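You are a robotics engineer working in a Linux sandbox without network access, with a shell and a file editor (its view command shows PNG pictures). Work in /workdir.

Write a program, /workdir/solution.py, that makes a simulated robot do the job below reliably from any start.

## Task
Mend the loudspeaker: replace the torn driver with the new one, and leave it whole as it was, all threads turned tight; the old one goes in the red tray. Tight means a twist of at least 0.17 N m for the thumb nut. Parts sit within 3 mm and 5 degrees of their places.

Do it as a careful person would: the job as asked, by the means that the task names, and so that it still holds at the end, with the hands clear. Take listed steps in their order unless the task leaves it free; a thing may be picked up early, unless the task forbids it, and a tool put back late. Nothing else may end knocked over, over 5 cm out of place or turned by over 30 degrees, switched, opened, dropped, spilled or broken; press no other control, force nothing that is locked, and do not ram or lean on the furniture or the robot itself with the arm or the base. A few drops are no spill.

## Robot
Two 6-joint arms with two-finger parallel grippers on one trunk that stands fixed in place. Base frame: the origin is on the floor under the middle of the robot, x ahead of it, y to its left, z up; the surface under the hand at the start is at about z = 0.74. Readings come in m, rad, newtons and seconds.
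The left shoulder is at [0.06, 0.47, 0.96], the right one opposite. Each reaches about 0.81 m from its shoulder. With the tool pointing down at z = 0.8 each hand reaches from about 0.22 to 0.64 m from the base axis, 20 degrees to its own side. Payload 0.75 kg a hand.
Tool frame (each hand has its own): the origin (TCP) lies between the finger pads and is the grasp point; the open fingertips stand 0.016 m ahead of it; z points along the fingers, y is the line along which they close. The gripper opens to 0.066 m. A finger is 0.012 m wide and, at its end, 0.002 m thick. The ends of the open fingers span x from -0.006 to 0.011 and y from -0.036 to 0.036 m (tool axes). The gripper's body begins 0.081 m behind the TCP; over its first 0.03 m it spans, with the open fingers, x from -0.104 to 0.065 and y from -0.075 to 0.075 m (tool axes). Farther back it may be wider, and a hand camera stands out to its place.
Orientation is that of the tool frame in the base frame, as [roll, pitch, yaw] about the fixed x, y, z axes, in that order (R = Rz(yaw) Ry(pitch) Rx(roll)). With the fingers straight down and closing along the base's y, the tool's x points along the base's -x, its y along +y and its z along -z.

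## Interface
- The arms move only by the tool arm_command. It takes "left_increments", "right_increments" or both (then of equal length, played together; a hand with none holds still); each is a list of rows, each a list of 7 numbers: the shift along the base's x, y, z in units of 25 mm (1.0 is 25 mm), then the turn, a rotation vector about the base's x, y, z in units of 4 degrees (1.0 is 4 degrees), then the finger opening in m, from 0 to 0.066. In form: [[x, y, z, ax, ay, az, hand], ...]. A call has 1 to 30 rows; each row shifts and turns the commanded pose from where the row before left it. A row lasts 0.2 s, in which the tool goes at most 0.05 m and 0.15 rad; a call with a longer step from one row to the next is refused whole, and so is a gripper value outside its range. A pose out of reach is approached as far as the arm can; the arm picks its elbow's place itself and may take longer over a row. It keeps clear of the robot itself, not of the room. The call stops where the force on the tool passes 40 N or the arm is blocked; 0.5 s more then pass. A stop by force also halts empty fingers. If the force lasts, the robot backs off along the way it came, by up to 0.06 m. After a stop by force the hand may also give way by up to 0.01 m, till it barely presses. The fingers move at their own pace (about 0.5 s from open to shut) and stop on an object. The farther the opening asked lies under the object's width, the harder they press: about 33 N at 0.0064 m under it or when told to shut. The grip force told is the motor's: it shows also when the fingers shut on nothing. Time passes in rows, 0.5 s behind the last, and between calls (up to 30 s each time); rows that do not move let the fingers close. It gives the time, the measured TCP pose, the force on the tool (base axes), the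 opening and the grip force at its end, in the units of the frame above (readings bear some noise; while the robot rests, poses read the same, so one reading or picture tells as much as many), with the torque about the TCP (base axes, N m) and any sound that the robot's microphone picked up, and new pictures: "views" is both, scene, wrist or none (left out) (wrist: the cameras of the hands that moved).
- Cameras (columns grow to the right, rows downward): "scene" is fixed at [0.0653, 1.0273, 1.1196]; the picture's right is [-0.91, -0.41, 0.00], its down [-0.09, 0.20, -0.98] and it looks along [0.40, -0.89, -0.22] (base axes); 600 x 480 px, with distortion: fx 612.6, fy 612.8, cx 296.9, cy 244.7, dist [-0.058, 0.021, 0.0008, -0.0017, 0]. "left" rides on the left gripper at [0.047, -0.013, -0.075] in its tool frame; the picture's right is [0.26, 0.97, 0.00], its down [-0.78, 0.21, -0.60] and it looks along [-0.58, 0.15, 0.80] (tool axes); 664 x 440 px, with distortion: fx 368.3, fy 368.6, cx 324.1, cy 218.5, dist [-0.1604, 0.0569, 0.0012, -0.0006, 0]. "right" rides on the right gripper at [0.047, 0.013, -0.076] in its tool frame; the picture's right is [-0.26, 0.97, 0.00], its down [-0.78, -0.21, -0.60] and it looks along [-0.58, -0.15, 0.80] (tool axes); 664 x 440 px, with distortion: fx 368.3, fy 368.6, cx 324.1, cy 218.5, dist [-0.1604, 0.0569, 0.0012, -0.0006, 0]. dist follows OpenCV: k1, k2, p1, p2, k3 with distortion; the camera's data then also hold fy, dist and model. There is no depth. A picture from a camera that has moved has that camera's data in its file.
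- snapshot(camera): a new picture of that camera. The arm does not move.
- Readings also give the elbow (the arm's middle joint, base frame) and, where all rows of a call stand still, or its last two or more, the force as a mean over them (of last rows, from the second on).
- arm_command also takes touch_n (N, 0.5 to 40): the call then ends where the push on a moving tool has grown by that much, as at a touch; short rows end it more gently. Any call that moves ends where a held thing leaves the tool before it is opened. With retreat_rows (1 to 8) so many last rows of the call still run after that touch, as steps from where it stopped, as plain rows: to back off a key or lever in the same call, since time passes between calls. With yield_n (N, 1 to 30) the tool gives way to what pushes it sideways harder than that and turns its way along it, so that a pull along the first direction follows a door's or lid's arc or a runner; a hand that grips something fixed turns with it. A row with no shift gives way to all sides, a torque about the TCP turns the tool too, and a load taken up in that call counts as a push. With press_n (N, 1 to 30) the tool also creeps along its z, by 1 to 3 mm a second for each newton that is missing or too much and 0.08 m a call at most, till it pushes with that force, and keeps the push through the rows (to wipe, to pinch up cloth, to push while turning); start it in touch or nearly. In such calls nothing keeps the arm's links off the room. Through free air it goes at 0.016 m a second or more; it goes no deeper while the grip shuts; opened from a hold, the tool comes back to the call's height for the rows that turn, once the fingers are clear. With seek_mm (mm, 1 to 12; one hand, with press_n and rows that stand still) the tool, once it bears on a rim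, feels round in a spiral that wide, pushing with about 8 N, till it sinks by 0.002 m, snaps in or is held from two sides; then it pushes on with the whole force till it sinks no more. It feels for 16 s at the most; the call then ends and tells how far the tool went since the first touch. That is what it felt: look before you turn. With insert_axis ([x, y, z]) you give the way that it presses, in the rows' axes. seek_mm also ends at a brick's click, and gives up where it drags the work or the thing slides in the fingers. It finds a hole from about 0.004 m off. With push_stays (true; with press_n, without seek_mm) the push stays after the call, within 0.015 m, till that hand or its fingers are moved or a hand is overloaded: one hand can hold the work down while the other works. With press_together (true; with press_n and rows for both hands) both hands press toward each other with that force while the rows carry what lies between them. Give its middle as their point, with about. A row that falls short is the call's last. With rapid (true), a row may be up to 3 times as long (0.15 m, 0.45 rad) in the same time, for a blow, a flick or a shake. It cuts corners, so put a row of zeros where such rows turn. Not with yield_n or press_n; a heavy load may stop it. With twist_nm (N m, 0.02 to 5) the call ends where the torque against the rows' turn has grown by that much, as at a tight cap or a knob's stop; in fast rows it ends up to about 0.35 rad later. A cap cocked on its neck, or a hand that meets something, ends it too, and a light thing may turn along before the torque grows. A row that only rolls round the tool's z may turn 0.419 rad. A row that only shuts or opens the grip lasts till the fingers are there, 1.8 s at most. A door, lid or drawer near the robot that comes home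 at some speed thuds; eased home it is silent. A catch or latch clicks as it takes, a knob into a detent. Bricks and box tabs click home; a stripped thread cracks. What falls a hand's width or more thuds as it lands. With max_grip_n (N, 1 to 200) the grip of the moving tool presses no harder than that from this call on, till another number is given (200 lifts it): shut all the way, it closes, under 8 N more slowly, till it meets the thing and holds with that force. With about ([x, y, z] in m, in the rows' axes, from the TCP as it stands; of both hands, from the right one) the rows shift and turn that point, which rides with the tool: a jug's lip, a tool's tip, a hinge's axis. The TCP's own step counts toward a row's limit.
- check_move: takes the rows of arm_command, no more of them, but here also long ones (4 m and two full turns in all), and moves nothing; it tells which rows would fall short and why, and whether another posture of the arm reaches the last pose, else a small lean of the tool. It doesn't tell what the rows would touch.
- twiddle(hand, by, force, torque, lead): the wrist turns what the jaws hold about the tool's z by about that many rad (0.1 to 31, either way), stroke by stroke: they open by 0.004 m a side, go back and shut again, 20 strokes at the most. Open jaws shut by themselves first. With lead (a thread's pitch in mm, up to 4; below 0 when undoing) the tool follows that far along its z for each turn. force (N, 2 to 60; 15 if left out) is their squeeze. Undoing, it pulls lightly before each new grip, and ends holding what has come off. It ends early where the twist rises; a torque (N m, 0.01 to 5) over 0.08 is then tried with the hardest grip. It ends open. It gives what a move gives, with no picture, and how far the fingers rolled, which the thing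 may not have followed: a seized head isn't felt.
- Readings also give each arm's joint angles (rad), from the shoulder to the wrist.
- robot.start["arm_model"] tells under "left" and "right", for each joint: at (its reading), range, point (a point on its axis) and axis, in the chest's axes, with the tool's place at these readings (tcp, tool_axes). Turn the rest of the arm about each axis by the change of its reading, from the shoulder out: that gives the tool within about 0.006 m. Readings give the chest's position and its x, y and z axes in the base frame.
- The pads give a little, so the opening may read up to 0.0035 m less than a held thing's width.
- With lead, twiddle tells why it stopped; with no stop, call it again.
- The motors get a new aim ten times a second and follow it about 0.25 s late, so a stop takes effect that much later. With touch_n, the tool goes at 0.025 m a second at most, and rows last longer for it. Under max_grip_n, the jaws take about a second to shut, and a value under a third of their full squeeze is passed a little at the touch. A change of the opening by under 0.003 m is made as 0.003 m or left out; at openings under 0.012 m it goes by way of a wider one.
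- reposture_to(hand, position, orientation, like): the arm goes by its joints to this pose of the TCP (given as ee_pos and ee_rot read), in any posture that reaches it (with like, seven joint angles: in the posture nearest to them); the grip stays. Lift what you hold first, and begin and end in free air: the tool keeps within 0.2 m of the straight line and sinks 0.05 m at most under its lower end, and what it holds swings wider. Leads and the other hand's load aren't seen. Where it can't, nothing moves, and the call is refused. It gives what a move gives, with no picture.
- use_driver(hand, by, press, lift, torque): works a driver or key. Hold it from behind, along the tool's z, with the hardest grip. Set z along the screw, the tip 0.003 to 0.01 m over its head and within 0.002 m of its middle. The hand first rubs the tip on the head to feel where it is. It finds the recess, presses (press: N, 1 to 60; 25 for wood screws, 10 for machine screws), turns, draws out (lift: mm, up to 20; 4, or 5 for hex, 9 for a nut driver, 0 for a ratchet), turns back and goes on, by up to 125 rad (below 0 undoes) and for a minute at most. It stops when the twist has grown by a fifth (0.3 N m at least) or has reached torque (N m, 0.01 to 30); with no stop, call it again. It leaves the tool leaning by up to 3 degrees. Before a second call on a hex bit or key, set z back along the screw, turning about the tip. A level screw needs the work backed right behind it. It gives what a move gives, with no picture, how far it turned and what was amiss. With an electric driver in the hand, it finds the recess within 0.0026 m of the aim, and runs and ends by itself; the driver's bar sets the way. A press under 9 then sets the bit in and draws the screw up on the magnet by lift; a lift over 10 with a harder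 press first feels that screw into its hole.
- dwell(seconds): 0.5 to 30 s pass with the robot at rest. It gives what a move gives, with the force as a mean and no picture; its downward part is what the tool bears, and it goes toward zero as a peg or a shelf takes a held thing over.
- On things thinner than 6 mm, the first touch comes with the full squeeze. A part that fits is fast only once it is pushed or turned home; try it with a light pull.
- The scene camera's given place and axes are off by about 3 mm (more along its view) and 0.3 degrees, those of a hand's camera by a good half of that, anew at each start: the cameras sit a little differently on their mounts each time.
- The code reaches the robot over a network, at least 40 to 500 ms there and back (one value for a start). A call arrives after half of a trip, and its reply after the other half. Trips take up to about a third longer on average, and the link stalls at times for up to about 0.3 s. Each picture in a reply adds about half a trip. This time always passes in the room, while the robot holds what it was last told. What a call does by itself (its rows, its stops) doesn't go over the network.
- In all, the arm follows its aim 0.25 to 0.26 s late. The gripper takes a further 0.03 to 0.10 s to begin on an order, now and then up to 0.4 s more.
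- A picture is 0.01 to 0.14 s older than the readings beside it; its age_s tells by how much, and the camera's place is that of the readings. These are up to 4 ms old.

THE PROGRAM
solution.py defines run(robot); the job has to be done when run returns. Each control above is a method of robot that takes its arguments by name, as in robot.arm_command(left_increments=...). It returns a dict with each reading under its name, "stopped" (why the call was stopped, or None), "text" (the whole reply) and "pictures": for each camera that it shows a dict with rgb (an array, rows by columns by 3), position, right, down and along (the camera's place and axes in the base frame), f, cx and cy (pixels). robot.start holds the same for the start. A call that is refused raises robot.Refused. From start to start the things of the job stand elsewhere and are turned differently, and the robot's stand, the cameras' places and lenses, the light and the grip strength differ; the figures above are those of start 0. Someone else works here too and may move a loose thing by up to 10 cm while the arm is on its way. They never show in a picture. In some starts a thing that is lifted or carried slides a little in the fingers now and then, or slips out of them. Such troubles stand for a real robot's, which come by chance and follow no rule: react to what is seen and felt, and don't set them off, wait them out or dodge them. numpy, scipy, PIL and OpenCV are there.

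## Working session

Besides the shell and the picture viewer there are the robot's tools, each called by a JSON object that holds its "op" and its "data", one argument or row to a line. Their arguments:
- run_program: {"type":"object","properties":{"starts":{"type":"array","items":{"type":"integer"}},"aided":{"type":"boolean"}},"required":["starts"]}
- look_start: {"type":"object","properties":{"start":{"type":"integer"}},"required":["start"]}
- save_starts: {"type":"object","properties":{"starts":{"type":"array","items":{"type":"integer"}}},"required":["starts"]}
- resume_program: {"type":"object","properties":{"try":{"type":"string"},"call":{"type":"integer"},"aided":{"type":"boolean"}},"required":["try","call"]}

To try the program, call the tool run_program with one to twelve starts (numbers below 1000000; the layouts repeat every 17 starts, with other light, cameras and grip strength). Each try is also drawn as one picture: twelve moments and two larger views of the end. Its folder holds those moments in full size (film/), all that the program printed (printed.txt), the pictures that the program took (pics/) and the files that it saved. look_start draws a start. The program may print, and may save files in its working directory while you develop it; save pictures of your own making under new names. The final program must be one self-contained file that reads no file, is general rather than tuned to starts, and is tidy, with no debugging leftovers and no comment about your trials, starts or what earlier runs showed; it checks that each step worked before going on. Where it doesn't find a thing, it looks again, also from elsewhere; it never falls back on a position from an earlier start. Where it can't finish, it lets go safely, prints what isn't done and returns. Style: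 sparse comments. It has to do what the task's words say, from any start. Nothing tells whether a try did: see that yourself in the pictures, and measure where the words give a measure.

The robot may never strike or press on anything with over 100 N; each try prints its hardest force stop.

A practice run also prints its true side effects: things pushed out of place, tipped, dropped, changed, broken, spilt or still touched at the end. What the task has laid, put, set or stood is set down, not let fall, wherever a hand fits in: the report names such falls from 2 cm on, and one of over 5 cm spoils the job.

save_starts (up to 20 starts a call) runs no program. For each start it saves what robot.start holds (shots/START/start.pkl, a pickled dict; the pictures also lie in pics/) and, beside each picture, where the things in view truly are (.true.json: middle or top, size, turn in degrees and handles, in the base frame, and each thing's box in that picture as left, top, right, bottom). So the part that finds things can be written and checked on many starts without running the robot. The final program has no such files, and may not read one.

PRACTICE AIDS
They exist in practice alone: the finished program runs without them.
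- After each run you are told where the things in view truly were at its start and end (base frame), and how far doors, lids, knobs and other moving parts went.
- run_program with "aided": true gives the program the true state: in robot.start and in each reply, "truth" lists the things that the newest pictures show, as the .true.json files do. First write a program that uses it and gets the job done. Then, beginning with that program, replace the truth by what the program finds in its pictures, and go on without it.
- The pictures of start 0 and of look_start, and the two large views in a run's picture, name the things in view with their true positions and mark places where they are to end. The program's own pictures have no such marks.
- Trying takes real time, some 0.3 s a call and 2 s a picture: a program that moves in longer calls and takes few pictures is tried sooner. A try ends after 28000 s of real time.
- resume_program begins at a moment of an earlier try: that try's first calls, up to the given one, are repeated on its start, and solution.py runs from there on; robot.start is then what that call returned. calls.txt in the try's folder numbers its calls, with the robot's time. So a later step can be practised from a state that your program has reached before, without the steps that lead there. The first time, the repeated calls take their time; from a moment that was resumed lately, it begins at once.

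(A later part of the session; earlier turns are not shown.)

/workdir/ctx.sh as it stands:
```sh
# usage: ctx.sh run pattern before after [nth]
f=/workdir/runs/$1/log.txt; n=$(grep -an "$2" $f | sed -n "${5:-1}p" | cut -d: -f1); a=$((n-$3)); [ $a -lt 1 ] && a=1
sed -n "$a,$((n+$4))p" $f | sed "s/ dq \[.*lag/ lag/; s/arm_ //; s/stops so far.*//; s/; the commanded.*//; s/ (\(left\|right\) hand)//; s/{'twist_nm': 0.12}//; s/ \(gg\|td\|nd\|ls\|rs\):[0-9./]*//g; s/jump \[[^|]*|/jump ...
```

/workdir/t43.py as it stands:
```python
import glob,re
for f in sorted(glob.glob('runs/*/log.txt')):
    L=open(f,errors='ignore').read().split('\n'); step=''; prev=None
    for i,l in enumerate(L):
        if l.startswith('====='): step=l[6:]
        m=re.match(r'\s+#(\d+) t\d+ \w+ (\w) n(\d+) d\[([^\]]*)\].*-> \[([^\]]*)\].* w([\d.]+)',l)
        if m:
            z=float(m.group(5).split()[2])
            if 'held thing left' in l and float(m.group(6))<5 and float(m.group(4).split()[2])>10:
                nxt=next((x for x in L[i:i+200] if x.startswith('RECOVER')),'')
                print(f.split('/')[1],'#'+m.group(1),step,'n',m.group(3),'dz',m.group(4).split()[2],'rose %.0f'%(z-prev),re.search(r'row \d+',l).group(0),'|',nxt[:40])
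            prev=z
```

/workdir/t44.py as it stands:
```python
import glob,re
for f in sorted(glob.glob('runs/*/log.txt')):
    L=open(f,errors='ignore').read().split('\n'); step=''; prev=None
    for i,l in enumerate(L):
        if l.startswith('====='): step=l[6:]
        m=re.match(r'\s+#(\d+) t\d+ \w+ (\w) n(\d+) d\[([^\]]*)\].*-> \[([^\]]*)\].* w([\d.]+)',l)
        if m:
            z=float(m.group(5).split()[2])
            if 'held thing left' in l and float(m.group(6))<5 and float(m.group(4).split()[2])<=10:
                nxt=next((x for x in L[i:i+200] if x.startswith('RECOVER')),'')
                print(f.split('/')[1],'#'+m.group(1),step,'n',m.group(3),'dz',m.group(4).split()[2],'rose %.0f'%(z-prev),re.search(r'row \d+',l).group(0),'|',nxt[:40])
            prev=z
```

{"op": "run_program", "data": {
  "starts": [47,48,49,50,51,52,53,54,55,56,57,58],
  "aided": true
}}

```text
start 47: the program ran to its end; ended at 1182 s after 644 calls; force stops 0; side effects: none; picture: runs/044_start47/film.png
truly, at the start (base frame, m): new driver middle [0.392, -0.277, 0.774], turned 51.0 degrees; spacer sleeve middle [0.41, 0.067, 0.865], turned -90.0 degrees; spacer sleeve middle [0.41, -0.067, 0.865], turned -90.0 degrees; speaker guard middle [0.41, 0.0, 0.885], turned -90.0 degrees; thumb nut middle [0.41, 0.067, 0.888], turned -90.0 degrees; thumb nut middle [0.41, -0.067, 0.888], turned -90.0 degrees; torn driver middle [0.41, 0.0, 0.836], turned -90.0 degrees; red tray top [0.381, 0.281, 0.745], turned -100.0 degrees; loudspeaker cabinet middle [0.41, 0.0, 0.816], turned -90.0 degrees; red tray middle [0.381, 0.281, 0.754], turned -100.0 degrees
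truly, at the end (base frame, m): new driver middle [0.424, -0.004, 0.836], turned 96.0 degrees; spacer sleeve middle [0.416, 0.063, 0.865], turned -80.0 degrees; spacer sleeve middle [0.431, -0.071, 0.865], turned -102.0 degrees; speaker guard middle [0.424, -0.003, 0.885], turned -84.0 degrees; thumb nut middle [0.416, 0.063, 0.888], turned -25.0 degrees; thumb nut middle [0.43, -0.07, 0.888], turned -167.0 degrees; torn driver middle [0.383, 0.284, 0.779], turned -45.0 degrees; red tray top [0.381, 0.281, 0.745], turned -100.0 degrees; red tray middle [0.381, 0.281, 0.754], turned -100.0 degrees; loudspeaker leaflet middle [0.637, 0.411, 0.873], turned -93.0 degrees
Trying again, as a practice drop
Trying again, as the fingers are off the right nut
Trying again, as a practice drop
Trying again, as a practice drop
Trying again, as a practice drop
Trying again, as a practice drop
DONE

start 48: the program ran to its end; ended at 773 s after 397 calls; force stops 0; side effects: none; picture: runs/044_start48/film.png
truly, at the start (base frame, m): new driver middle [0.414, -0.267, 0.774], turned -119.0 degrees; spacer sleeve middle [0.46, 0.017, 0.865], turned -90.0 degrees; spacer sleeve middle [0.46, -0.117, 0.865], turned -90.0 degrees; speaker guard middle [0.46, -0.05, 0.885], turned -90.0 degrees; thumb nut middle [0.46, 0.017, 0.888], turned -90.0 degrees; thumb nut middle [0.46, -0.117, 0.888], turned -90.0 degrees; torn driver middle [0.46, -0.05, 0.836], turned -90.0 degrees; red tray top [0.416, 0.228, 0.745], turned -99.0 degrees; loudspeaker cabinet middle [0.46, -0.05, 0.816], turned -90.0 degrees; red tray middle [0.416, 0.228, 0.754], turned -99.0 degrees
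truly, at the end (base frame, m): new driver middle [0.471, -0.039, 0.836], turned -98.0 degrees; spacer sleeve middle [0.46, -0.106, 0.865], turned -83.0 degrees; speaker guard middle [0.431, -0.511, 0.749], turned -45.0 degrees; torn driver middle [0.414, 0.232, 0.779], turned -61.0 degrees; red tray top [0.416, 0.228, 0.745], turned -99.0 degrees; red tray middle [0.416, 0.228, 0.754], turned -99.0 degrees; loudspeaker leaflet middle [0.677, 0.368, 0.873], turned -90.0 degrees
Trying again, as a practice drop
Trying again, as a practice drop
Trying again, as a practice drop
Trying again, as the left sleeve is not where it should be
Trying again, as the left sleeve is not to be found
TROUBLE in 9 put_on left sleeve the left sleeve is not to be found

start 49: the program ran to its end; ended at 881 s after 447 calls; force stops 0; side effects: none; picture: runs/044_start49/film.png
truly, at the start (base frame, m): new driver middle [0.425, -0.195, 0.774], turned -17.0 degrees; spacer sleeve middle [0.46, 0.117, 0.865], turned -90.0 degrees; spacer sleeve middle [0.46, -0.017, 0.865], turned -90.0 degrees; speaker guard middle [0.46, 0.05, 0.885], turned -90.0 degrees; thumb nut middle [0.46, 0.117, 0.888], turned -90.0 degrees; thumb nut middle [0.46, -0.017, 0.888], turned -90.0 degrees; torn driver middle [0.46, 0.05, 0.836], turned -90.0 degrees; red tray top [0.409, 0.359, 0.745], turned -76.0 degrees; loudspeaker cabinet middle [0.46, 0.05, 0.816], turned -90.0 degrees; red tray middle [0.409, 0.359, 0.754], turned -76.0 degrees; preamp valve middle [0.348, 0.245, 0.608], turned -102.0 degrees; preamp valve middle [0.348, 0.165, 0.608], turned -82.0 degrees; preamp valve middle [0.348, 0.325, 0.608], turned -81.0 degrees; lamp jewel middle [0.348, -0.13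, 0.585], turned -90.0 degrees; fuse cap middle [0.348, -0.05, 0.587], turned -90.0 degrees
truly, at the end (base frame, m): new driver middle [0.463, 0.049, 0.836], turned -91.0 degrees; spacer sleeve middle [0.392, 0.08, 0.861], turned -76.0 degrees; spacer sleeve middle [0.398, 0.041, 0.859], turned 143.0 degrees; speaker guard middle [0.394, 0.571, 0.749], turned -105.0 degrees; thumb nut middle [0.412, 0.113, 0.857], turned -93.0 degrees; thumb nut middle [0.407, -0.019, 0.857], turned -165.0 degrees; torn driver middle [0.41, 0.357, 0.779], turned -120.0 degrees; red tray top [0.41, 0.358, 0.745], turned -76.0 degrees; red tray middle [0.41, 0.358, 0.754], turned -76.0 degrees; preamp valve middle [0.348, 0.325, 0.608], turned -81.0 degrees; preamp valve middle [0.348, 0.245, 0.608], turned -102.0 degrees
Trying again, as a practice drop
Trying again, as a practice drop
Trying again, as a practice drop
Trying again, as a practice drop
Trying again, as a practice drop
Trying again, as a practice drop
Trying again, as the right sleeve is not to be found
TROUBLE in 8 put_on right sleeve the right sleeve is not to be found

start 50: the program ran to its end; ended at 555 s after 252 calls; force stops 0; side effects: none; picture: runs/044_start50/film.png
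truly, at the start (base frame, m): new driver middle [0.436, -0.113, 0.774], turned -38.0 degrees; spacer sleeve middle [0.46, 0.167, 0.865], turned -90.0 degrees; spacer sleeve middle [0.46, 0.033, 0.865], turned -90.0 degrees; speaker guard middle [0.46, 0.1, 0.885], turned -90.0 degrees; thumb nut middle [0.46, 0.167, 0.888], turned -90.0 degrees; thumb nut middle [0.46, 0.033, 0.888], turned -90.0 degrees; torn driver middle [0.46, 0.1, 0.836], turned -90.0 degrees; red tray top [0.422, 0.39, 0.745], turned -72.0 degrees; loudspeaker cabinet middle [0.46, 0.1, 0.816], turned -90.0 degrees; red tray middle [0.422, 0.39, 0.754], turned -72.0 degrees
truly, at the end (base frame, m): spacer sleeve middle [0.51, 0.166, 0.857], turned 37.0 degrees; speaker guard middle [0.459, 0.616, 0.749], turned -75.0 degrees; torn driver middle [0.463, 0.097, 0.836], turned -90.0 degrees; red tray top [0.422, 0.39, 0.745], turned -72.0 degrees; red tray middle [0.422, 0.39, 0.754], turned -72.0 degrees; loudspeaker cabinet middle [0.463, 0.096, 0.816], turned -90.0 degrees
Trying again, as a practice drop
Trying again, as a practice drop
Trying again, as the left sleeve is not to be found
TROUBLE in 3 take_off_sleeve left sleeve the left sleeve is not to be found

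start 51: the program ran to its end; ended at 479 s after 240 calls; force stops 0; side effects: none; picture: runs/044_start51/film.png
truly, at the start (base frame, m): new driver middle [0.364, -0.266, 0.774], turned -99.0 degrees; spacer sleeve middle [0.41, 0.067, 0.865], turned -90.0 degrees; spacer sleeve middle [0.41, -0.067, 0.865], turned -90.0 degrees; speaker guard middle [0.41, 0.0, 0.885], turned -90.0 degrees; thumb nut middle [0.41, 0.067, 0.888], turned -90.0 degrees; thumb nut middle [0.41, -0.067, 0.888], turned -90.0 degrees; torn driver middle [0.41, 0.0, 0.836], turned -90.0 degrees; red tray top [0.393, 0.32, 0.745], turned -109.0 degrees; loudspeaker cabinet middle [0.41, 0.0, 0.816], turned -90.0 degrees; red tray middle [0.393, 0.32, 0.754], turned -109.0 degrees
truly, at the end (base frame, m): new driver middle [0.364, -0.266, 0.774], turned -99.0 degrees; spacer sleeve middle [0.351, 0.037, 0.861], turned -133.0 degrees; spacer sleeve middle [0.417, -0.061, 0.865], turned -94.0 degrees; speaker guard middle [0.408, -0.015, 0.876], turned -92.0 degrees; thumb nut middle [0.371, 0.077, 0.857], turned -34.0 degrees; thumb nut middle [0.362, -0.063, 0.857], turned -1.0 degrees; torn driver middle [0.42, 0.007, 0.836], turned -93.0 degrees; red tray top [0.393, 0.32, 0.745], turned -109.0 degrees; red tray middle [0.393, 0.32, 0.754], turned -109.0 degrees; loudspeaker leaflet middle [0.637, 0.403, 0.873], turned -90.0 degrees
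Trying again, as a practice drop
Trying again, as the guard is not to be found
Trying again, as the fingers were held up above the right sleeve
Trying again, as the fingers were held up above the right sleeve
TROUBLE in 4 take_off_sleeve right sleeve the fingers were held up above the right sleeve

start 52: the program ran to its end; ended at 714 s after 362 calls; force stops 0; side effects: none; picture: runs/044_start52/film.png
truly, at the start (base frame, m): new driver middle [0.432, -0.281, 0.774], turned -102.0 degrees; spacer sleeve middle [0.46, 0.017, 0.865], turned -90.0 degrees; spacer sleeve middle [0.46, -0.117, 0.865], turned -90.0 degrees; speaker guard middle [0.46, -0.05, 0.885], turned -90.0 degrees; thumb nut middle [0.46, 0.017, 0.888], turned -90.0 degrees; thumb nut middle [0.46, -0.117, 0.888], turned -90.0 degrees; torn driver middle [0.46, -0.05, 0.836], turned -90.0 degrees; red tray top [0.409, 0.248, 0.745], turned -99.0 degrees; loudspeaker cabinet middle [0.46, -0.05, 0.816], turned -90.0 degrees; red tray middle [0.409, 0.248, 0.754], turned -99.0 degrees
truly, at the end (base frame, m): new driver middle [0.447, -0.295, 0.783], turned -74.0 degrees; spacer sleeve middle [0.396, -0.013, 0.861], turned -108.0 degrees; spacer sleeve middle [0.385, 0.166, 0.808], turned -114.0 degrees; speaker guard middle [0.433, -0.502, 0.749], turned -120.0 degrees; thumb nut middle [0.414, 0.024, 0.857], turned 157.0 degrees; thumb nut middle [0.406, -0.112, 0.857], turned 166.0 degrees; torn driver middle [0.419, 0.223, 0.779], turned -121.0 degrees; red tray top [0.409, 0.248, 0.745], turned -99.0 degrees; red tray middle [0.409, 0.248, 0.754], turned -99.0 degrees
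Trying again, as a practice drop
Trying again, as a practice drop
Trying again, as a practice drop
Trying again, as a practice drop
Trying again, as the new driver is not where it should be
Trying again, as the new driver is not to be found
TROUBLE in 7 put_on new driver the new driver is not to be found

start 53: the program ran to its end; ended at 1056 s after 639 calls; force stops 0; side effects: none; picture: runs/044_start53/film.png
truly, at the start (base frame, m): new driver middle [0.422, -0.264, 0.774], turned 80.0 degrees; spacer sleeve middle [0.41, 0.067, 0.865], turned -90.0 degrees; spacer sleeve middle [0.41, -0.067, 0.865], turned -90.0 degrees; speaker guard middle [0.41, 0.0, 0.885], turned -90.0 degrees; thumb nut middle [0.41, 0.067, 0.888], turned -90.0 degrees; thumb nut middle [0.41, -0.067, 0.888], turned -90.0 degrees; torn driver middle [0.41, 0.0, 0.836], turned -90.0 degrees; red tray top [0.361, 0.296, 0.745], turned -100.0 degrees; loudspeaker cabinet middle [0.41, 0.0, 0.816], turned -90.0 degrees; red tray middle [0.361, 0.296, 0.754], turned -100.0 degrees
truly, at the end (base frame, m): new driver middle [0.419, -0.001, 0.836], turned 88.0 degrees; spacer sleeve middle [0.421, 0.068, 0.865], turned -93.0 degrees; speaker guard middle [0.419, 0.001, 0.885], turned -92.0 degrees; thumb nut middle [0.421, 0.067, 0.888], turned 101.0 degrees; torn driver middle [0.362, 0.295, 0.779], turned -136.0 degrees; red tray middle [0.361, 0.296, 0.754], turned -100.0 degrees; loudspeaker leaflet middle [0.646, 0.395, 0.873], turned -89.0 degrees
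Trying again, as a practice drop
Trying again, as a practice drop
Trying again, as a practice drop
Trying again, as a practice drop
Trying again, as a practice drop
Trying again, as a practice drop
DONE

start 54: the program ran to its end; ended at 771 s after 347 calls; force stops 0; side effects: none; picture: runs/044_start54/film.png
truly, at the start (base frame, m): new driver middle [0.486, -0.301, 0.774], turned 96.0 degrees; spacer sleeve middle [0.46, 0.017, 0.865], turned -90.0 degrees; spacer sleeve middle [0.46, -0.117, 0.865], turned -90.0 degrees; speaker guard middle [0.46, -0.05, 0.885], turned -90.0 degrees; thumb nut middle [0.46, 0.017, 0.888], turned -90.0 degrees; thumb nut middle [0.46, -0.117, 0.888], turned -90.0 degrees; torn driver middle [0.46, -0.05, 0.836], turned -90.0 degrees; red tray top [0.399, 0.231, 0.745], turned -94.0 degrees; loudspeaker cabinet middle [0.46, -0.05, 0.816], turned -90.0 degrees; red tray middle [0.399, 0.231, 0.754], turned -94.0 degrees
truly, at the end (base frame, m): new driver middle [0.486, -0.301, 0.774], turned 96.0 degrees; spacer sleeve middle [0.397, -0.011, 0.861], turned -93.0 degrees; spacer sleeve middle [0.394, -0.068, 0.861], turned -77.0 degrees; speaker guard middle [0.429, -0.514, 0.749], turned -134.0 degrees; thumb nut middle [0.417, 0.026, 0.857], turned -114.0 degrees; thumb nut middle [0.408, -0.108, 0.857], turned 75.0 degrees; torn driver middle [0.449, -0.042, 0.848], turned -93.0 degrees; red tray top [0.399, 0.231, 0.745], turned -94.0 degrees; red tray middle [0.399, 0.231, 0.754], turned -94.0 degrees
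Trying again, as a practice drop
Trying again, as a practice drop
Trying again, as a practice drop
Trying again, as the torn driver is not to be found
TROUBLE in 6 discard torn driver the torn driver is not to be found

start 55: the program ran to its end; ended at 855 s after 547 calls; force stops 0; side effects: none; picture: runs/044_start55/film.png
truly, at the start (base frame, m): new driver middle [0.392, -0.318, 0.774], turned 91.0 degrees; spacer sleeve middle [0.41, 0.017, 0.865], turned -90.0 degrees; spacer sleeve middle [0.41, -0.117, 0.865], turned -90.0 degrees; speaker guard middle [0.41, -0.05, 0.885], turned -90.0 degrees; thumb nut middle [0.41, 0.017, 0.888], turned -90.0 degrees; thumb nut middle [0.41, -0.117, 0.888], turned -90.0 degrees; torn driver middle [0.41, -0.05, 0.836], turned -90.0 degrees; red tray top [0.357, 0.249, 0.745], turned -91.0 degrees; loudspeaker cabinet middle [0.41, -0.05, 0.816], turned -90.0 degrees; red tray middle [0.357, 0.249, 0.754], turned -91.0 degrees
truly, at the end (base frame, m): new driver middle [0.419, -0.05, 0.836], turned 91.0 degrees; spacer sleeve middle [0.418, 0.018, 0.865], turned -89.0 degrees; speaker guard middle [0.42, -0.051, 0.885], turned -89.0 degrees; thumb nut middle [0.394, 0.017, 0.857], turned -75.0 degrees; torn driver middle [0.358, 0.253, 0.779], turned -120.0 degrees; red tray top [0.357, 0.249, 0.745], turned -91.0 degrees; red tray middle [0.357, 0.249, 0.754], turned -91.0 degrees; amplifier chassis middle [0.37, 0.455, 0.624], turned -90.0 degrees; loudspeaker cabinet middle [0.419, -0.05, 0.816], turned -88.0 degrees; loudspeaker leaflet middle [0.67, 0.359, 0.873], turned -88.0 degrees
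Trying again, as a practice drop
Trying again, as a practice drop
Trying again, as a practice drop
Trying again, as a practice drop
Trying again, as a practice drop
Trying again, as a practice drop
Trying again, as the fingers were held up above the left nut
TROUBLE in 12 screw_on left nut the fingers were held up above the left nut

start 56: the program ran to its end; ended at 280 s after 116 calls; force stops 0; side effects: none; picture: runs/044_start56/film.png
truly, at the start (base frame, m): new driver middle [0.397, -0.36, 0.774], turned -41.0 degrees; spacer sleeve middle [0.41, 0.017, 0.865], turned -90.0 degrees; spacer sleeve middle [0.41, -0.117, 0.865], turned -90.0 degrees; speaker guard middle [0.41, -0.05, 0.885], turned -90.0 degrees; thumb nut middle [0.41, 0.017, 0.888], turned -90.0 degrees; thumb nut middle [0.41, -0.117, 0.888], turned -90.0 degrees; torn driver middle [0.41, -0.05, 0.836], turned -90.0 degrees; red tray top [0.376, 0.216, 0.745], turned -79.0 degrees; loudspeaker cabinet middle [0.41, -0.05, 0.816], turned -90.0 degrees; red tray middle [0.376, 0.216, 0.754], turned -79.0 degrees; loudspeaker leaflet middle [0.636, 0.334, 0.873], turned -83.0 degrees
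truly, at the end (base frame, m): new driver middle [0.397, -0.36, 0.774], turned -41.0 degrees; spacer sleeve middle [0.418, 0.021, 0.865], turned -93.0 degrees; spacer sleeve middle [0.41, -0.113, 0.865], turned -93.0 degrees; speaker guard middle [0.414, -0.046, 0.885], turned -93.0 degrees; thumb nut middle [0.479, 0.294, 0.753], turned -70.0 degrees; thumb nut middle [0.41, -0.113, 0.888], turned -93.0 degrees; torn driver middle [0.414, -0.046, 0.836], turned -93.0 degrees; red tray top [0.376, 0.216, 0.745], turned -79.0 degrees; red tray middle [0.376, 0.216, 0.754], turned -79.0 degrees; loudspeaker leaflet middle [0.636, 0.334, 0.873], turned -83.0 degrees; loudspeaker cabinet middle [0.414, -0.046, 0.816], turned -93.0 degrees
Trying again, as a practice drop
Trying again, as the left nut is not to be found
TROUBLE in 0 take_off_nut left nut the left nut is not to be found

start 57: the program ran to its end; ended at 540 s after 235 calls; force stops 0; side effects: none; picture: runs/044_start57/film.png
truly, at the start (base frame, m): new driver middle [0.438, -0.335, 0.774], turned 97.0 degrees; spacer sleeve middle [0.46, 0.017, 0.865], turned -90.0 degrees; spacer sleeve middle [0.46, -0.117, 0.865], turned -90.0 degrees; speaker guard middle [0.46, -0.05, 0.885], turned -90.0 degrees; thumb nut middle [0.46, 0.017, 0.888], turned -90.0 degrees; thumb nut middle [0.46, -0.117, 0.888], turned -90.0 degrees; torn driver middle [0.46, -0.05, 0.836], turned -90.0 degrees; red tray top [0.444, 0.258, 0.745], turned -105.0 degrees; loudspeaker cabinet middle [0.46, -0.05, 0.816], turned -90.0 degrees; red tray middle [0.444, 0.258, 0.754], turned -105.0 degrees
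truly, at the end (base frame, m): new driver middle [0.438, -0.335, 0.774], turned 97.0 degrees; spacer sleeve middle [0.441, 0.012, 0.86], turned -123.0 degrees; spacer sleeve middle [0.462, -0.105, 0.865], turned -97.0 degrees; speaker guard middle [0.426, -0.519, 0.749], turned -45.0 degrees; thumb nut middle [0.427, 0.033, 0.857], turned 118.0 degrees; thumb nut middle [0.412, -0.101, 0.857], turned 91.0 degrees; torn driver middle [0.47, -0.039, 0.836], turned -97.0 degrees; red tray top [0.444, 0.258, 0.745], turned -105.0 degrees; red tray middle [0.444, 0.258, 0.754], turned -105.0 degrees; amplifier chassis middle [0.42, 0.455, 0.624], turned -90.0 degrees
Trying again, as a practice drop
Trying again, as the left sleeve is not to be found
TROUBLE in 3 take_off_sleeve left sleeve the left sleeve is not to be found

start 58: the program ran to its end; ended at 1042 s after 669 calls; force stops 0; side effects: none; picture: runs/044_start58/film.png
truly, at the start (base frame, m): new driver middle [0.403, -0.27, 0.774], turned 21.0 degrees; spacer sleeve middle [0.41, 0.067, 0.865], turned -90.0 degrees; spacer sleeve middle [0.41, -0.067, 0.865], turned -90.0 degrees; speaker guard middle [0.41, 0.0, 0.885], turned -90.0 degrees; thumb nut middle [0.41, 0.067, 0.888], turned -90.0 degrees; thumb nut middle [0.41, -0.067, 0.888], turned -90.0 degrees; torn driver middle [0.41, 0.0, 0.836], turned -90.0 degrees; red tray top [0.366, 0.314, 0.745], turned -104.0 degrees; loudspeaker cabinet middle [0.41, 0.0, 0.816], turned -90.0 degrees; red tray middle [0.366, 0.314, 0.754], turned -104.0 degrees
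truly, at the end (base frame, m): new driver middle [0.421, 0.001, 0.836], turned 86.0 degrees; spacer sleeve middle [0.426, 0.069, 0.865], turned -91.0 degrees; spacer sleeve middle [0.416, -0.065, 0.865], turned -98.0 degrees; speaker guard middle [0.421, 0.001, 0.885], turned -94.0 degrees; thumb nut middle [0.426, 0.069, 0.888], turned 94.0 degrees; thumb nut middle [0.416, -0.065, 0.888], turned 97.0 degrees; torn driver middle [0.357, 0.314, 0.779], turned -46.0 degrees; red tray middle [0.367, 0.313, 0.754], turned -104.0 degrees; loudspeaker leaflet middle [0.659, 0.431, 0.873], turned -96.0 degrees
Trying again, as a practice drop
Trying again, as a practice drop
Trying again, as a practice drop
Trying again, as the right arm fell short: stopped in row 5 (right hand): the held thing left the tool; the commanded pose is now the measured one
Trying again, as a practice drop
Trying again, as a practice drop
Trying again, as a practice drop
Trying again, as the right arm fell short: stopped in row 8 (right hand): the held thing left the tool; the commanded pose is now the measured one
DONE
```

```bash
cd /workdir; cat > t45.py <<'E'
import glob,re,sys,numpy as np
for f in sorted(sum([glob.glob(f'runs/{p}*/log.txt') for p in sys.argv[1:]],[])):
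    L=open(f,errors='ignore').read().split('\n'); ev={}
    for i,l in enumerate(L):
        m=re.match(r'DROP (.*) from (\w+) at (\d+) call (\d+) \| (.*) \[([^\]]*)\] tilt (\d+)',l)
        if m:
            rec=next((x for x in L[i:] if x.startswith('RECOVER')),'')
            ev.setdefault((m.group(4),m.group(1),m.group(2),m.group(3),rec.split('[')[0].split()[-1]),[]).append((m.group(5),' '.join(m.group(6).replace('.','').split()),m.group(7)))
    for k,v in ev.items():
        v=[x for x in v if 'driver' not in x[0] or x[0]==k[1]]
        print(f.split('/')[1][9:],*k,'|',*[f'[{x[1]}]t{x[2]}' for x in v])
E
python3 t45.py 044
```

```text
47 119 right nut studs 24 studs | [-55 66 7]t0 [-3 -70 44]t0
47 192 guard studs 47 studs | [-4 -4 35]t0
47 339 right sleeve baffle 66 baffle | [-72 24 11]t0 [-72 -34 11]t0
47 391 left sleeve baffle 29 baffle | [-71 24 11]t0 [-2 -70 15]t0
47 465 right nut baffle 86 baffle | [-55 65 7]t0 [-38 -70 7]t0
48 94 left nut studs 44 baffle | [-31 74 7]t180 [-1 -69 38]t0
48 168 guard studs 27 studs | [-1 -1 35]t0
48 208 left sleeve studs 91 baffle | [-67 27 7]t90 [-2 -70 15]t0
49 129 right nut studs 65 table | [-58 63 6]t0 [-112 -216 -104]t180
49 156 right nut table 46 table | [-58 64 7]t0 [-109 -208 -103]t180
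49 250 right sleeve studs 48 studs | [-75 30 11]t0 [-3 -66 15]t0
49 288 torn driver studs 43 studs | [-2 -1 -14]t0
49 333 new driver table 46 table | [-22 -264 -76]t0
49 392 right sleeve baffle 66 lost | [-75 28 11]t0 [-68 -10 9]t81
50 156 guard studs 34 studs | [-1 2 36]t0
50 195 left sleeve studs 61 lost | [46 72 8]t90 [-1 -63 16]t0
51 137 guard studs 77 lost | [-6 -29 31]t15
52 144 right nut studs 32 table | [-53 70 8]t0 [16 -174 -102]t0
52 186 guard studs 41 studs | [-0 3 36]t0
52 253 right sleeve studs 41 baffle | [-69 29 12]t0 [1 -65 16]t0
52 274 torn driver studs 25 studs | [-0 1 -13]t0
53 161 left sleeve studs 23 studs | [1 64 15]t0 [-2 -70 15]t0
53 204 right sleeve studs 61 studs | [-70 28 11]t0 [-0 -70 15]t0
53 243 torn driver studs 26 studs | [-0 -2 -14]t0
53 292 new driver table 112 table | [-4 -270 -76]t0
53 376 left sleeve baffle 18 baffle | [-71 27 12]t0 [-2 -70 16]t0
53 540 left nut baffle 20 baffle | [-53 63 8]t0 [-2 -70 39]t0
54 91 left nut studs 17 studs | [-1 74 44]t0 [0 -59 38]t0
54 249 right sleeve studs 36 studs | [-71 33 11]t0 [-0 -60 15]t0
54 292 torn driver studs 73 lost | [-17 6 -2]t8
55 186 right sleeve studs 49 studs | [-72 31 10]t0 [-1 -63 14]t0
55 283 right sleeve baffle 31 baffle | [-72 31 12]t0 [-73 -26 12]t0
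55 326 left sleeve baffle 50 baffle | [-73 33 11]t0 [-1 -64 15]t0
55 375 guard table 147 table | [-19 -462 -101]t0
55 425 right nut baffle 35 baffle | [-55 71 7]t0 [-54 -66 7]t0
55 526 left nut baffle 105 baffle | [-25 71 8]t0 [-0 -63 39]t0
56 60 left nut studs 34 lost | [52 328 -97]t90 [2 -67 38]t0 [45 344 -97]t90
57 182 left sleeve studs 94 lost | [-38 42 10]t74 [-5 -72 15]t0
58 155 left sleeve studs 31 studs | [2 67 15]t0 [1 -68 15]t0
58 194 right sleeve studs 43 studs | [-68 31 11]t0 [1 -68 15]t0
58 262 new driver table 141 table | [-2 -267 -76]t0
58 334 right sleeve baffle 83 baffle | [-68 29 11]t0 [-69 -31 11]t0
58 381 left sleeve baffle 24 baffle | [-67 29 11]t0 [2 -69 15]t0
58 426 guard table 94 table | [-0 -483 -101]t0
```

```bash
cd /workdir && python3 t43.py | tail -3; python3 t44.py | tail -2; W=150 sh ctx.sh 044_start58 "Trying again, as the right arm" 5 1 1;  W=150 sh ctx.sh 044_start58 "Trying again, as the right arm" 5 1 2; W=170 sh ctx.sh 044_start47 "fingers are off" 22 1 1; sed -n '/===== 7/,$p' runs/044_start52/log.txt | grep "TRUTH\|RECOVER\|Trying\|grasp" | cut -c1-150 | head; grep "=====\|RECOVER\|DROP" runs/044_start52/log.txt | cut -c1-120
```

```text
043_start45 #366 11 screw_on right nut n 5 dz 68. rose 58 row 5 | RECOVER right nut baffle [ 0.17 -0.20 -0
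044_start58 #279 7 put_on new driver n 11 dz 176.8 rose 72 row 5 | RECOVER new driver table [-0.13 -0.01 12
044_start58 #443 10 put_on guard n 11 dz 172.5 rose 121 row 8 | RECOVER guard table [ 0.18 -0.06 120.48 
041_start26 #99 1 take_off_nut right nut n 26 dz -14.6 rose -1 row 6 | RECOVER right nut studs [-0.16  0.29  0.
041_start30 #307 2 take_off_guard guard n 30 dz -155.5 rose 10 row 5 | RECOVER guard lost [ 0.32  6.86 24.11 | 
 #276 t498 r n1 d[-1.3 -1.5 -4.9] r1 -> [ 388.6 -260.9 803.3] F[-0.2 -0.7 0.9] T[-0.03, -0.02, -0.01] w31.9 g0
 #277 t499 r n1 d[-0.8 -1. -3. ] r0 -> [ 388.1 -261.7 801. ] F[-0.2 -0.5 1. ] T[0.0, 0.0, 0.02] w31.9 g0
 sink True [-0.1 0.3 -0.5]
 #278 t501 r n3 d[3. 3.1 4.7] r1 -> [ 387.9 -261.5 801. ] F[-1.7 -1.6 -0.5] T[-0.01, -0.02, -0.01] w20.4 g33
 #279 t502 r n11 d[ -1. -0.1 176.8] r1 -> [ 390.1 -258.9 873.5] F[-0.4 -0.7 -2. ] T[0.06, -0.01, 0.05] w0.0 g25 stopped in row 5: the held thing left 
PRINT Trying again, as the right arm fell short: stopped in row 5: the held thing left the tool
 #280 t504 r n3 d[1.5 0.5 3.3] r1 -> [ 390.2 -258.4 873.6] F[ 0.2 0.3 -0.7] T[-0.06, 0.02, -0.07] w31.9 g0
 sink True [1.6 1.7 0.2]
 #441 t698 r n1 d[ 1.8 1.4 -0.1] r1 -> [ 373.8 -476.3 763.2] F[-0.3 0.6 1.4] T[0.0, 0.07, -0.04] w43.0 g0
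 corr [ 0.4 -0.9 0.5 1.6 1.7 0.2] > [ 0.2 -0.5 0.1 -0.2 1.1 1. ] cmd [ 0. 0. 0. -0. -11. -9.] got [ -1. 2. 1. -10. -13. 4.] lag [ -6. -6. -1. 6. -9. -
 #442 t700 r n3 d[3.2 1.1 3. ] r1 -> [ 374.6 -475.7 763.4] F[-2. 0. -0.2] T[-0.02, 0.0, 0.02] w31.1 g33
 #443 t702 r n11 d[ -2.9 0.9 172.5] r1 -> [ 373.2 -475.4 884.8] F[-0.1 0. -2.3] T[-0.02, -0.05, 0.03] w0.0 g19 stopped in row 8: the held thing left t
PRINT Trying again, as the right arm fell short: stopped in row 8: the held thing left the tool
 #444 t704 r n3 d[ 3.6 -0.4 4.2] r1 -> [ 374. -476.5 885.6] F[-0.1 -0.1 -0.7] T[-0.04, 0.06, 0.01] w43.0 g0
 #125 t325 r n4 d[36.4 -9.2 14. ] r4 -> [404.2 -83.2 952.3] F[-3.1 -3.8 -0.5] T[0.09, -0.03, -0.02] w39.8 g0
 miss [0.9 2.7 0. ] [0.2 0. 0.1] lag [ 2. -3. -21. 2. 6. -1.] slack 50 load 0.82
 look #126 r 2.1s cab 0.70/324 jump [ -0.27 0.26 0.14] rn:0.67/111 turns 5.78
 #127 t327 r n3 d[ 7.6 14.4 -30.1] r1 -> [412. -69.7 922.3] F[-3.1 -4. -0.8] T[-0.1, 0.03, 0.0] w39.8 g0
 miss [-1.7 0.4 -1.8] [0.1 0. 0.1] lag [ 3. -12. -5. 5. -11. 3.] slack 45 load 0.85
 look #128 r 2.2s cab 0.64/315 jump [ 0.36 0.52 -0.03] rn:0.62/143 turns 5.87
 #129 t330 r n5 d[ 4.7 6.6 -19.7] r0 -> [417.5 -61.4 906.5] F[-0.3 0. 0.9] T[-0.06, 0.03, 0.03] w39.8 g0
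 miss [-4.2 -0.6 -4.2] [-0.2 1.2 -0.1] lag [ 3. -2. -8. 1. 1. 4.] slack 44 load 0.87
 look #130 r 2.0s cab 0.66/296 jump [ 0.23 -0.58 0.02] rn:0.62/171 turns 6.02
 #131 t332 r n5 d[ 2. -0.6 9.1] r57 -> [417.2 -61.4 906.2] F[-1.3 -0.8 -0.4] T[0.04, 0.0, 0.02] w39.8 g0
 #132 t333 r n1 d[ -2. -5. -10.5] r2 -> [416.5 -64.2 905.8] F[-0.5 0.2 0.4] T[0.08, -0.02, 0.02] w39.8 g0
 corr [-0.2 1.2 -0. -4.4 -1.1 -3.9] > [ 0.2 0.4 0.1 -1.6 0.1 -3.3] cmd [ 0. 20. 0. -8. 21. 0.] got [-0. 1. -0. -6. 13. 3.] lag [-1. -1. -9. -2. 8. -0.]
 #133 t334 r n1 d[-0.9 -1.1 -3.3] r1 -> [414. -67.3 897.5] F[-4. -4.4 -0.5] T[0.05, -0.01, 0.02] w39.8 g0
 corr [ 0.2 0.4 0.1 -1.6 0.1 -3.3] > [ 0.2 -1.5 0.2 2.7 0.2 5.1] cmd [ 0. 6. 0. -0. 6. 0.] got [ 0. 17. -2. -1. 18. 1.] lag [ -1. -11. -7. -1. -4. -2.]
 #134 t336 r n1 d[ 2.2 2.7 19.6] r3 -> [414.7 -66.5 900.9] F[ 0.8 1.2 -1.6] T[0.02, 0.03, -0.02] w39.8 g0
 corr [ 0.2 -1.5 0.2 2.7 0.2 5.1] > [ 0.2 -0.9 0.1 1.5 0.2 1.7] cmd [ 0. -36. 0. -0. -9. 0.] got [ 0. -7. 2. -1. -5. -1.] lag [ -1. -40. -9. -0. -8. -1.]
 #135 t337 r n3 d[-0.7 0.2 -0.5] r1 -> [415.5 -64.7 904.2] F[ 4.3 5.8 -0.1] T[-0.07, 0.01, 0.01] w39.8 g0
 miss [-0.7 -0.3 -1.8] [-0. 0.5 0.2] lag [ -2. -34. -8. 2. 0. -5.] slack 46 load 0.86
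 #136 t344 r n26 d[-0.6 -0.1 -9.5] r1 -> [416.3 -65.6 904.9] F[-2.4 -3.8 -0.9] T[0.0, -0.02, 0.05] w36.2 g0
 look #137 r 2.2s cab 0.83/100 jump [ 5.73 -1.10 0.06] rn:0.65/157 turns 5.90
 spin 6.02 -> 5.90 miss [ 5.9 -7.8 -2.5] lean 0.5 slack 46 swing 1.04 cab [ 5. -1.1 4.2]
PRINT Trying again, as the fingers are off the right nut
 #138 t347 r n3 d[ 0.9 -0.8 2.5] r0 -> [416.1 -64.4 907.7] F[-2.3 -3. -0.7] T[0.05, -0.03, -0.02] w36.2 g0
--- grasp new driver right cost 45 lean 40 rel 10 heading -1 gap 20.0 slack 292 load 0.68 0.4s
PRINT Trying again, as the new driver is not where it should be
RECOVER new driver lost [-0.12  7.12 169.29 | 439.23 -277.21 786.96]
     TRUTH new driver [0.447, -0.295, 0.783] -74.0 62
     TRUTH torn driver [0.419, 0.223, 0.779] -121.0 0
     TRUTH loudspeaker cabinet [0.464, -0.044, 0.816] -93.0 0
PRINT Trying again, as the new driver is not to be found
RECOVER new driver lost [-0.12  7.12 169.29 | 439.23 -277.21 786.96]
     TRUTH new driver [0.447, -0.295, 0.783] -74.0 62
     TRUTH torn driver [0.419, 0.223, 0.779] -121.0 0
===== 0 take_off_nut left nut
===== 1 take_off_nut right nut
DROP right nut from studs at 32 call 144 | thumb nut [-53.  70.   8.] tilt 0
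DROP right nut from studs at 32 call 144 | thumb nut [  16. -174. -102.] tilt 0
RECOVER right nut table [-0.01 -0.02  0.00 | 474.01 -225.25 739.21]
===== 2 take_off_guard guard
DROP guard from studs at 41 call 186 | speaker guard [-0.  3. 36.] tilt 0
RECOVER guard studs [-0.22 -0.20 -2.63 | 464.13 -45.66 874.96]
===== 3 take_off_sleeve left sleeve
===== 4 take_off_sleeve right sleeve
DROP right sleeve from studs at 41 call 253 | spacer sleeve [-69.  29.  12.] tilt 0
DROP right sleeve from studs at 41 call 253 | spacer sleeve [  1. -65.  16.] tilt 0
RECOVER right sleeve baffle [ 0.01 -0.07 -2.74 | 461.46 -111.92 851.21]
===== 5 hand_over torn driver
===== 6 discard torn driver
DROP torn driver from studs at 25 call 274 | new driver [  -9. -243.  -66.] tilt 63
DROP torn driver from studs at 25 call 274 | torn driver [ -0.   1. -13.] tilt 0
RECOVER torn driver studs [-0.03 -0.16 -2.54 | 462.35 -45.42 848.54]
===== 7 put_on new driver
RECOVER new driver lost [-0.12  7.12 169.29 | 439.23 -277.21 786.96]
RECOVER new driver lost [-0.12  7.12 169.29 | 439.23 -277.21 786.96]
```

```bash
cd /workdir && for e in 48:94 49:129 48:208 49:392 50:195 57:182 56:60 51:137 54:292 55:526; do s=${e%:*}; n=${e#*:}; echo -n "$e: "; ls runs/044_start$s/ov | awk -F. -v n=$n '$1+0>n{printf "%s ",$1; if(++c==7) exit}'; echo; done
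```

```text
48:94: 0096 0099 0103 0105 0107 0110 0112 
49:129: 0131 0134 0136 0138 0141 0143 0159 
48:208: 0210 0214 0216 0218 0220 0229 0231 
49:392: 0394 0397 0399 0401 0403 0407 0411 
50:195: 0197 0200 0202 0204 0208 0211 0214 
57:182: 0184 0188 0190 0192 0194 0197 0201 
56:60: 0062 0065 0067 0069 0072 0075 0078 
51:137: 0139 0142 0144 0146 0148 0152 0156 
54:292: 0294 0298 0300 0302 0304 0308 0312 
55:526: 0528 0531 0533 0538 0540 0542 
```

```bash
cd /workdir && ls && wc -l src/*.py && diff -r src src_044 && echo same
```

```text
__pycache__
build.py
ctx.sh
dev.py
e1.py
ed.py
geo0.py
harness.py
kin0.py
lags.sh
last.sh
lg.sh
lib.py
mont.py
pics
rep.py
replay.py
rr.py
runs
sb.sh
seq.py
shots
sm.sh
solution.py
sp.sh
src
src_034
src_038
src_040
src_041
src_043
src_044
start0
stops.sh
t1.py
t10.py
t11.py
t12.py
t13.py
t14.py
t15.py
t16.py
t17.py
t18.py
t19.py
t2.py
t20.py
t21.py
t22.py
t3.py
t30.py
t31.py
t32.py
t33.py
t34.py
t35.py
t36.py
t37.py
t38.py
t4.py
t40.py
t41.py
t42.py
t43.py
t44.py
t45.py
t5.py
t6.py
t7.py
t8.py
t9.py
tab.py
v
viz.py
   82 src/a_geom.py
  243 src/b_shapes.py
  361 src/c_vision.py
  422 src/d_arm.py
  193 src/e_bench.py
  607 src/f_job.py
 1908 total
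same
```

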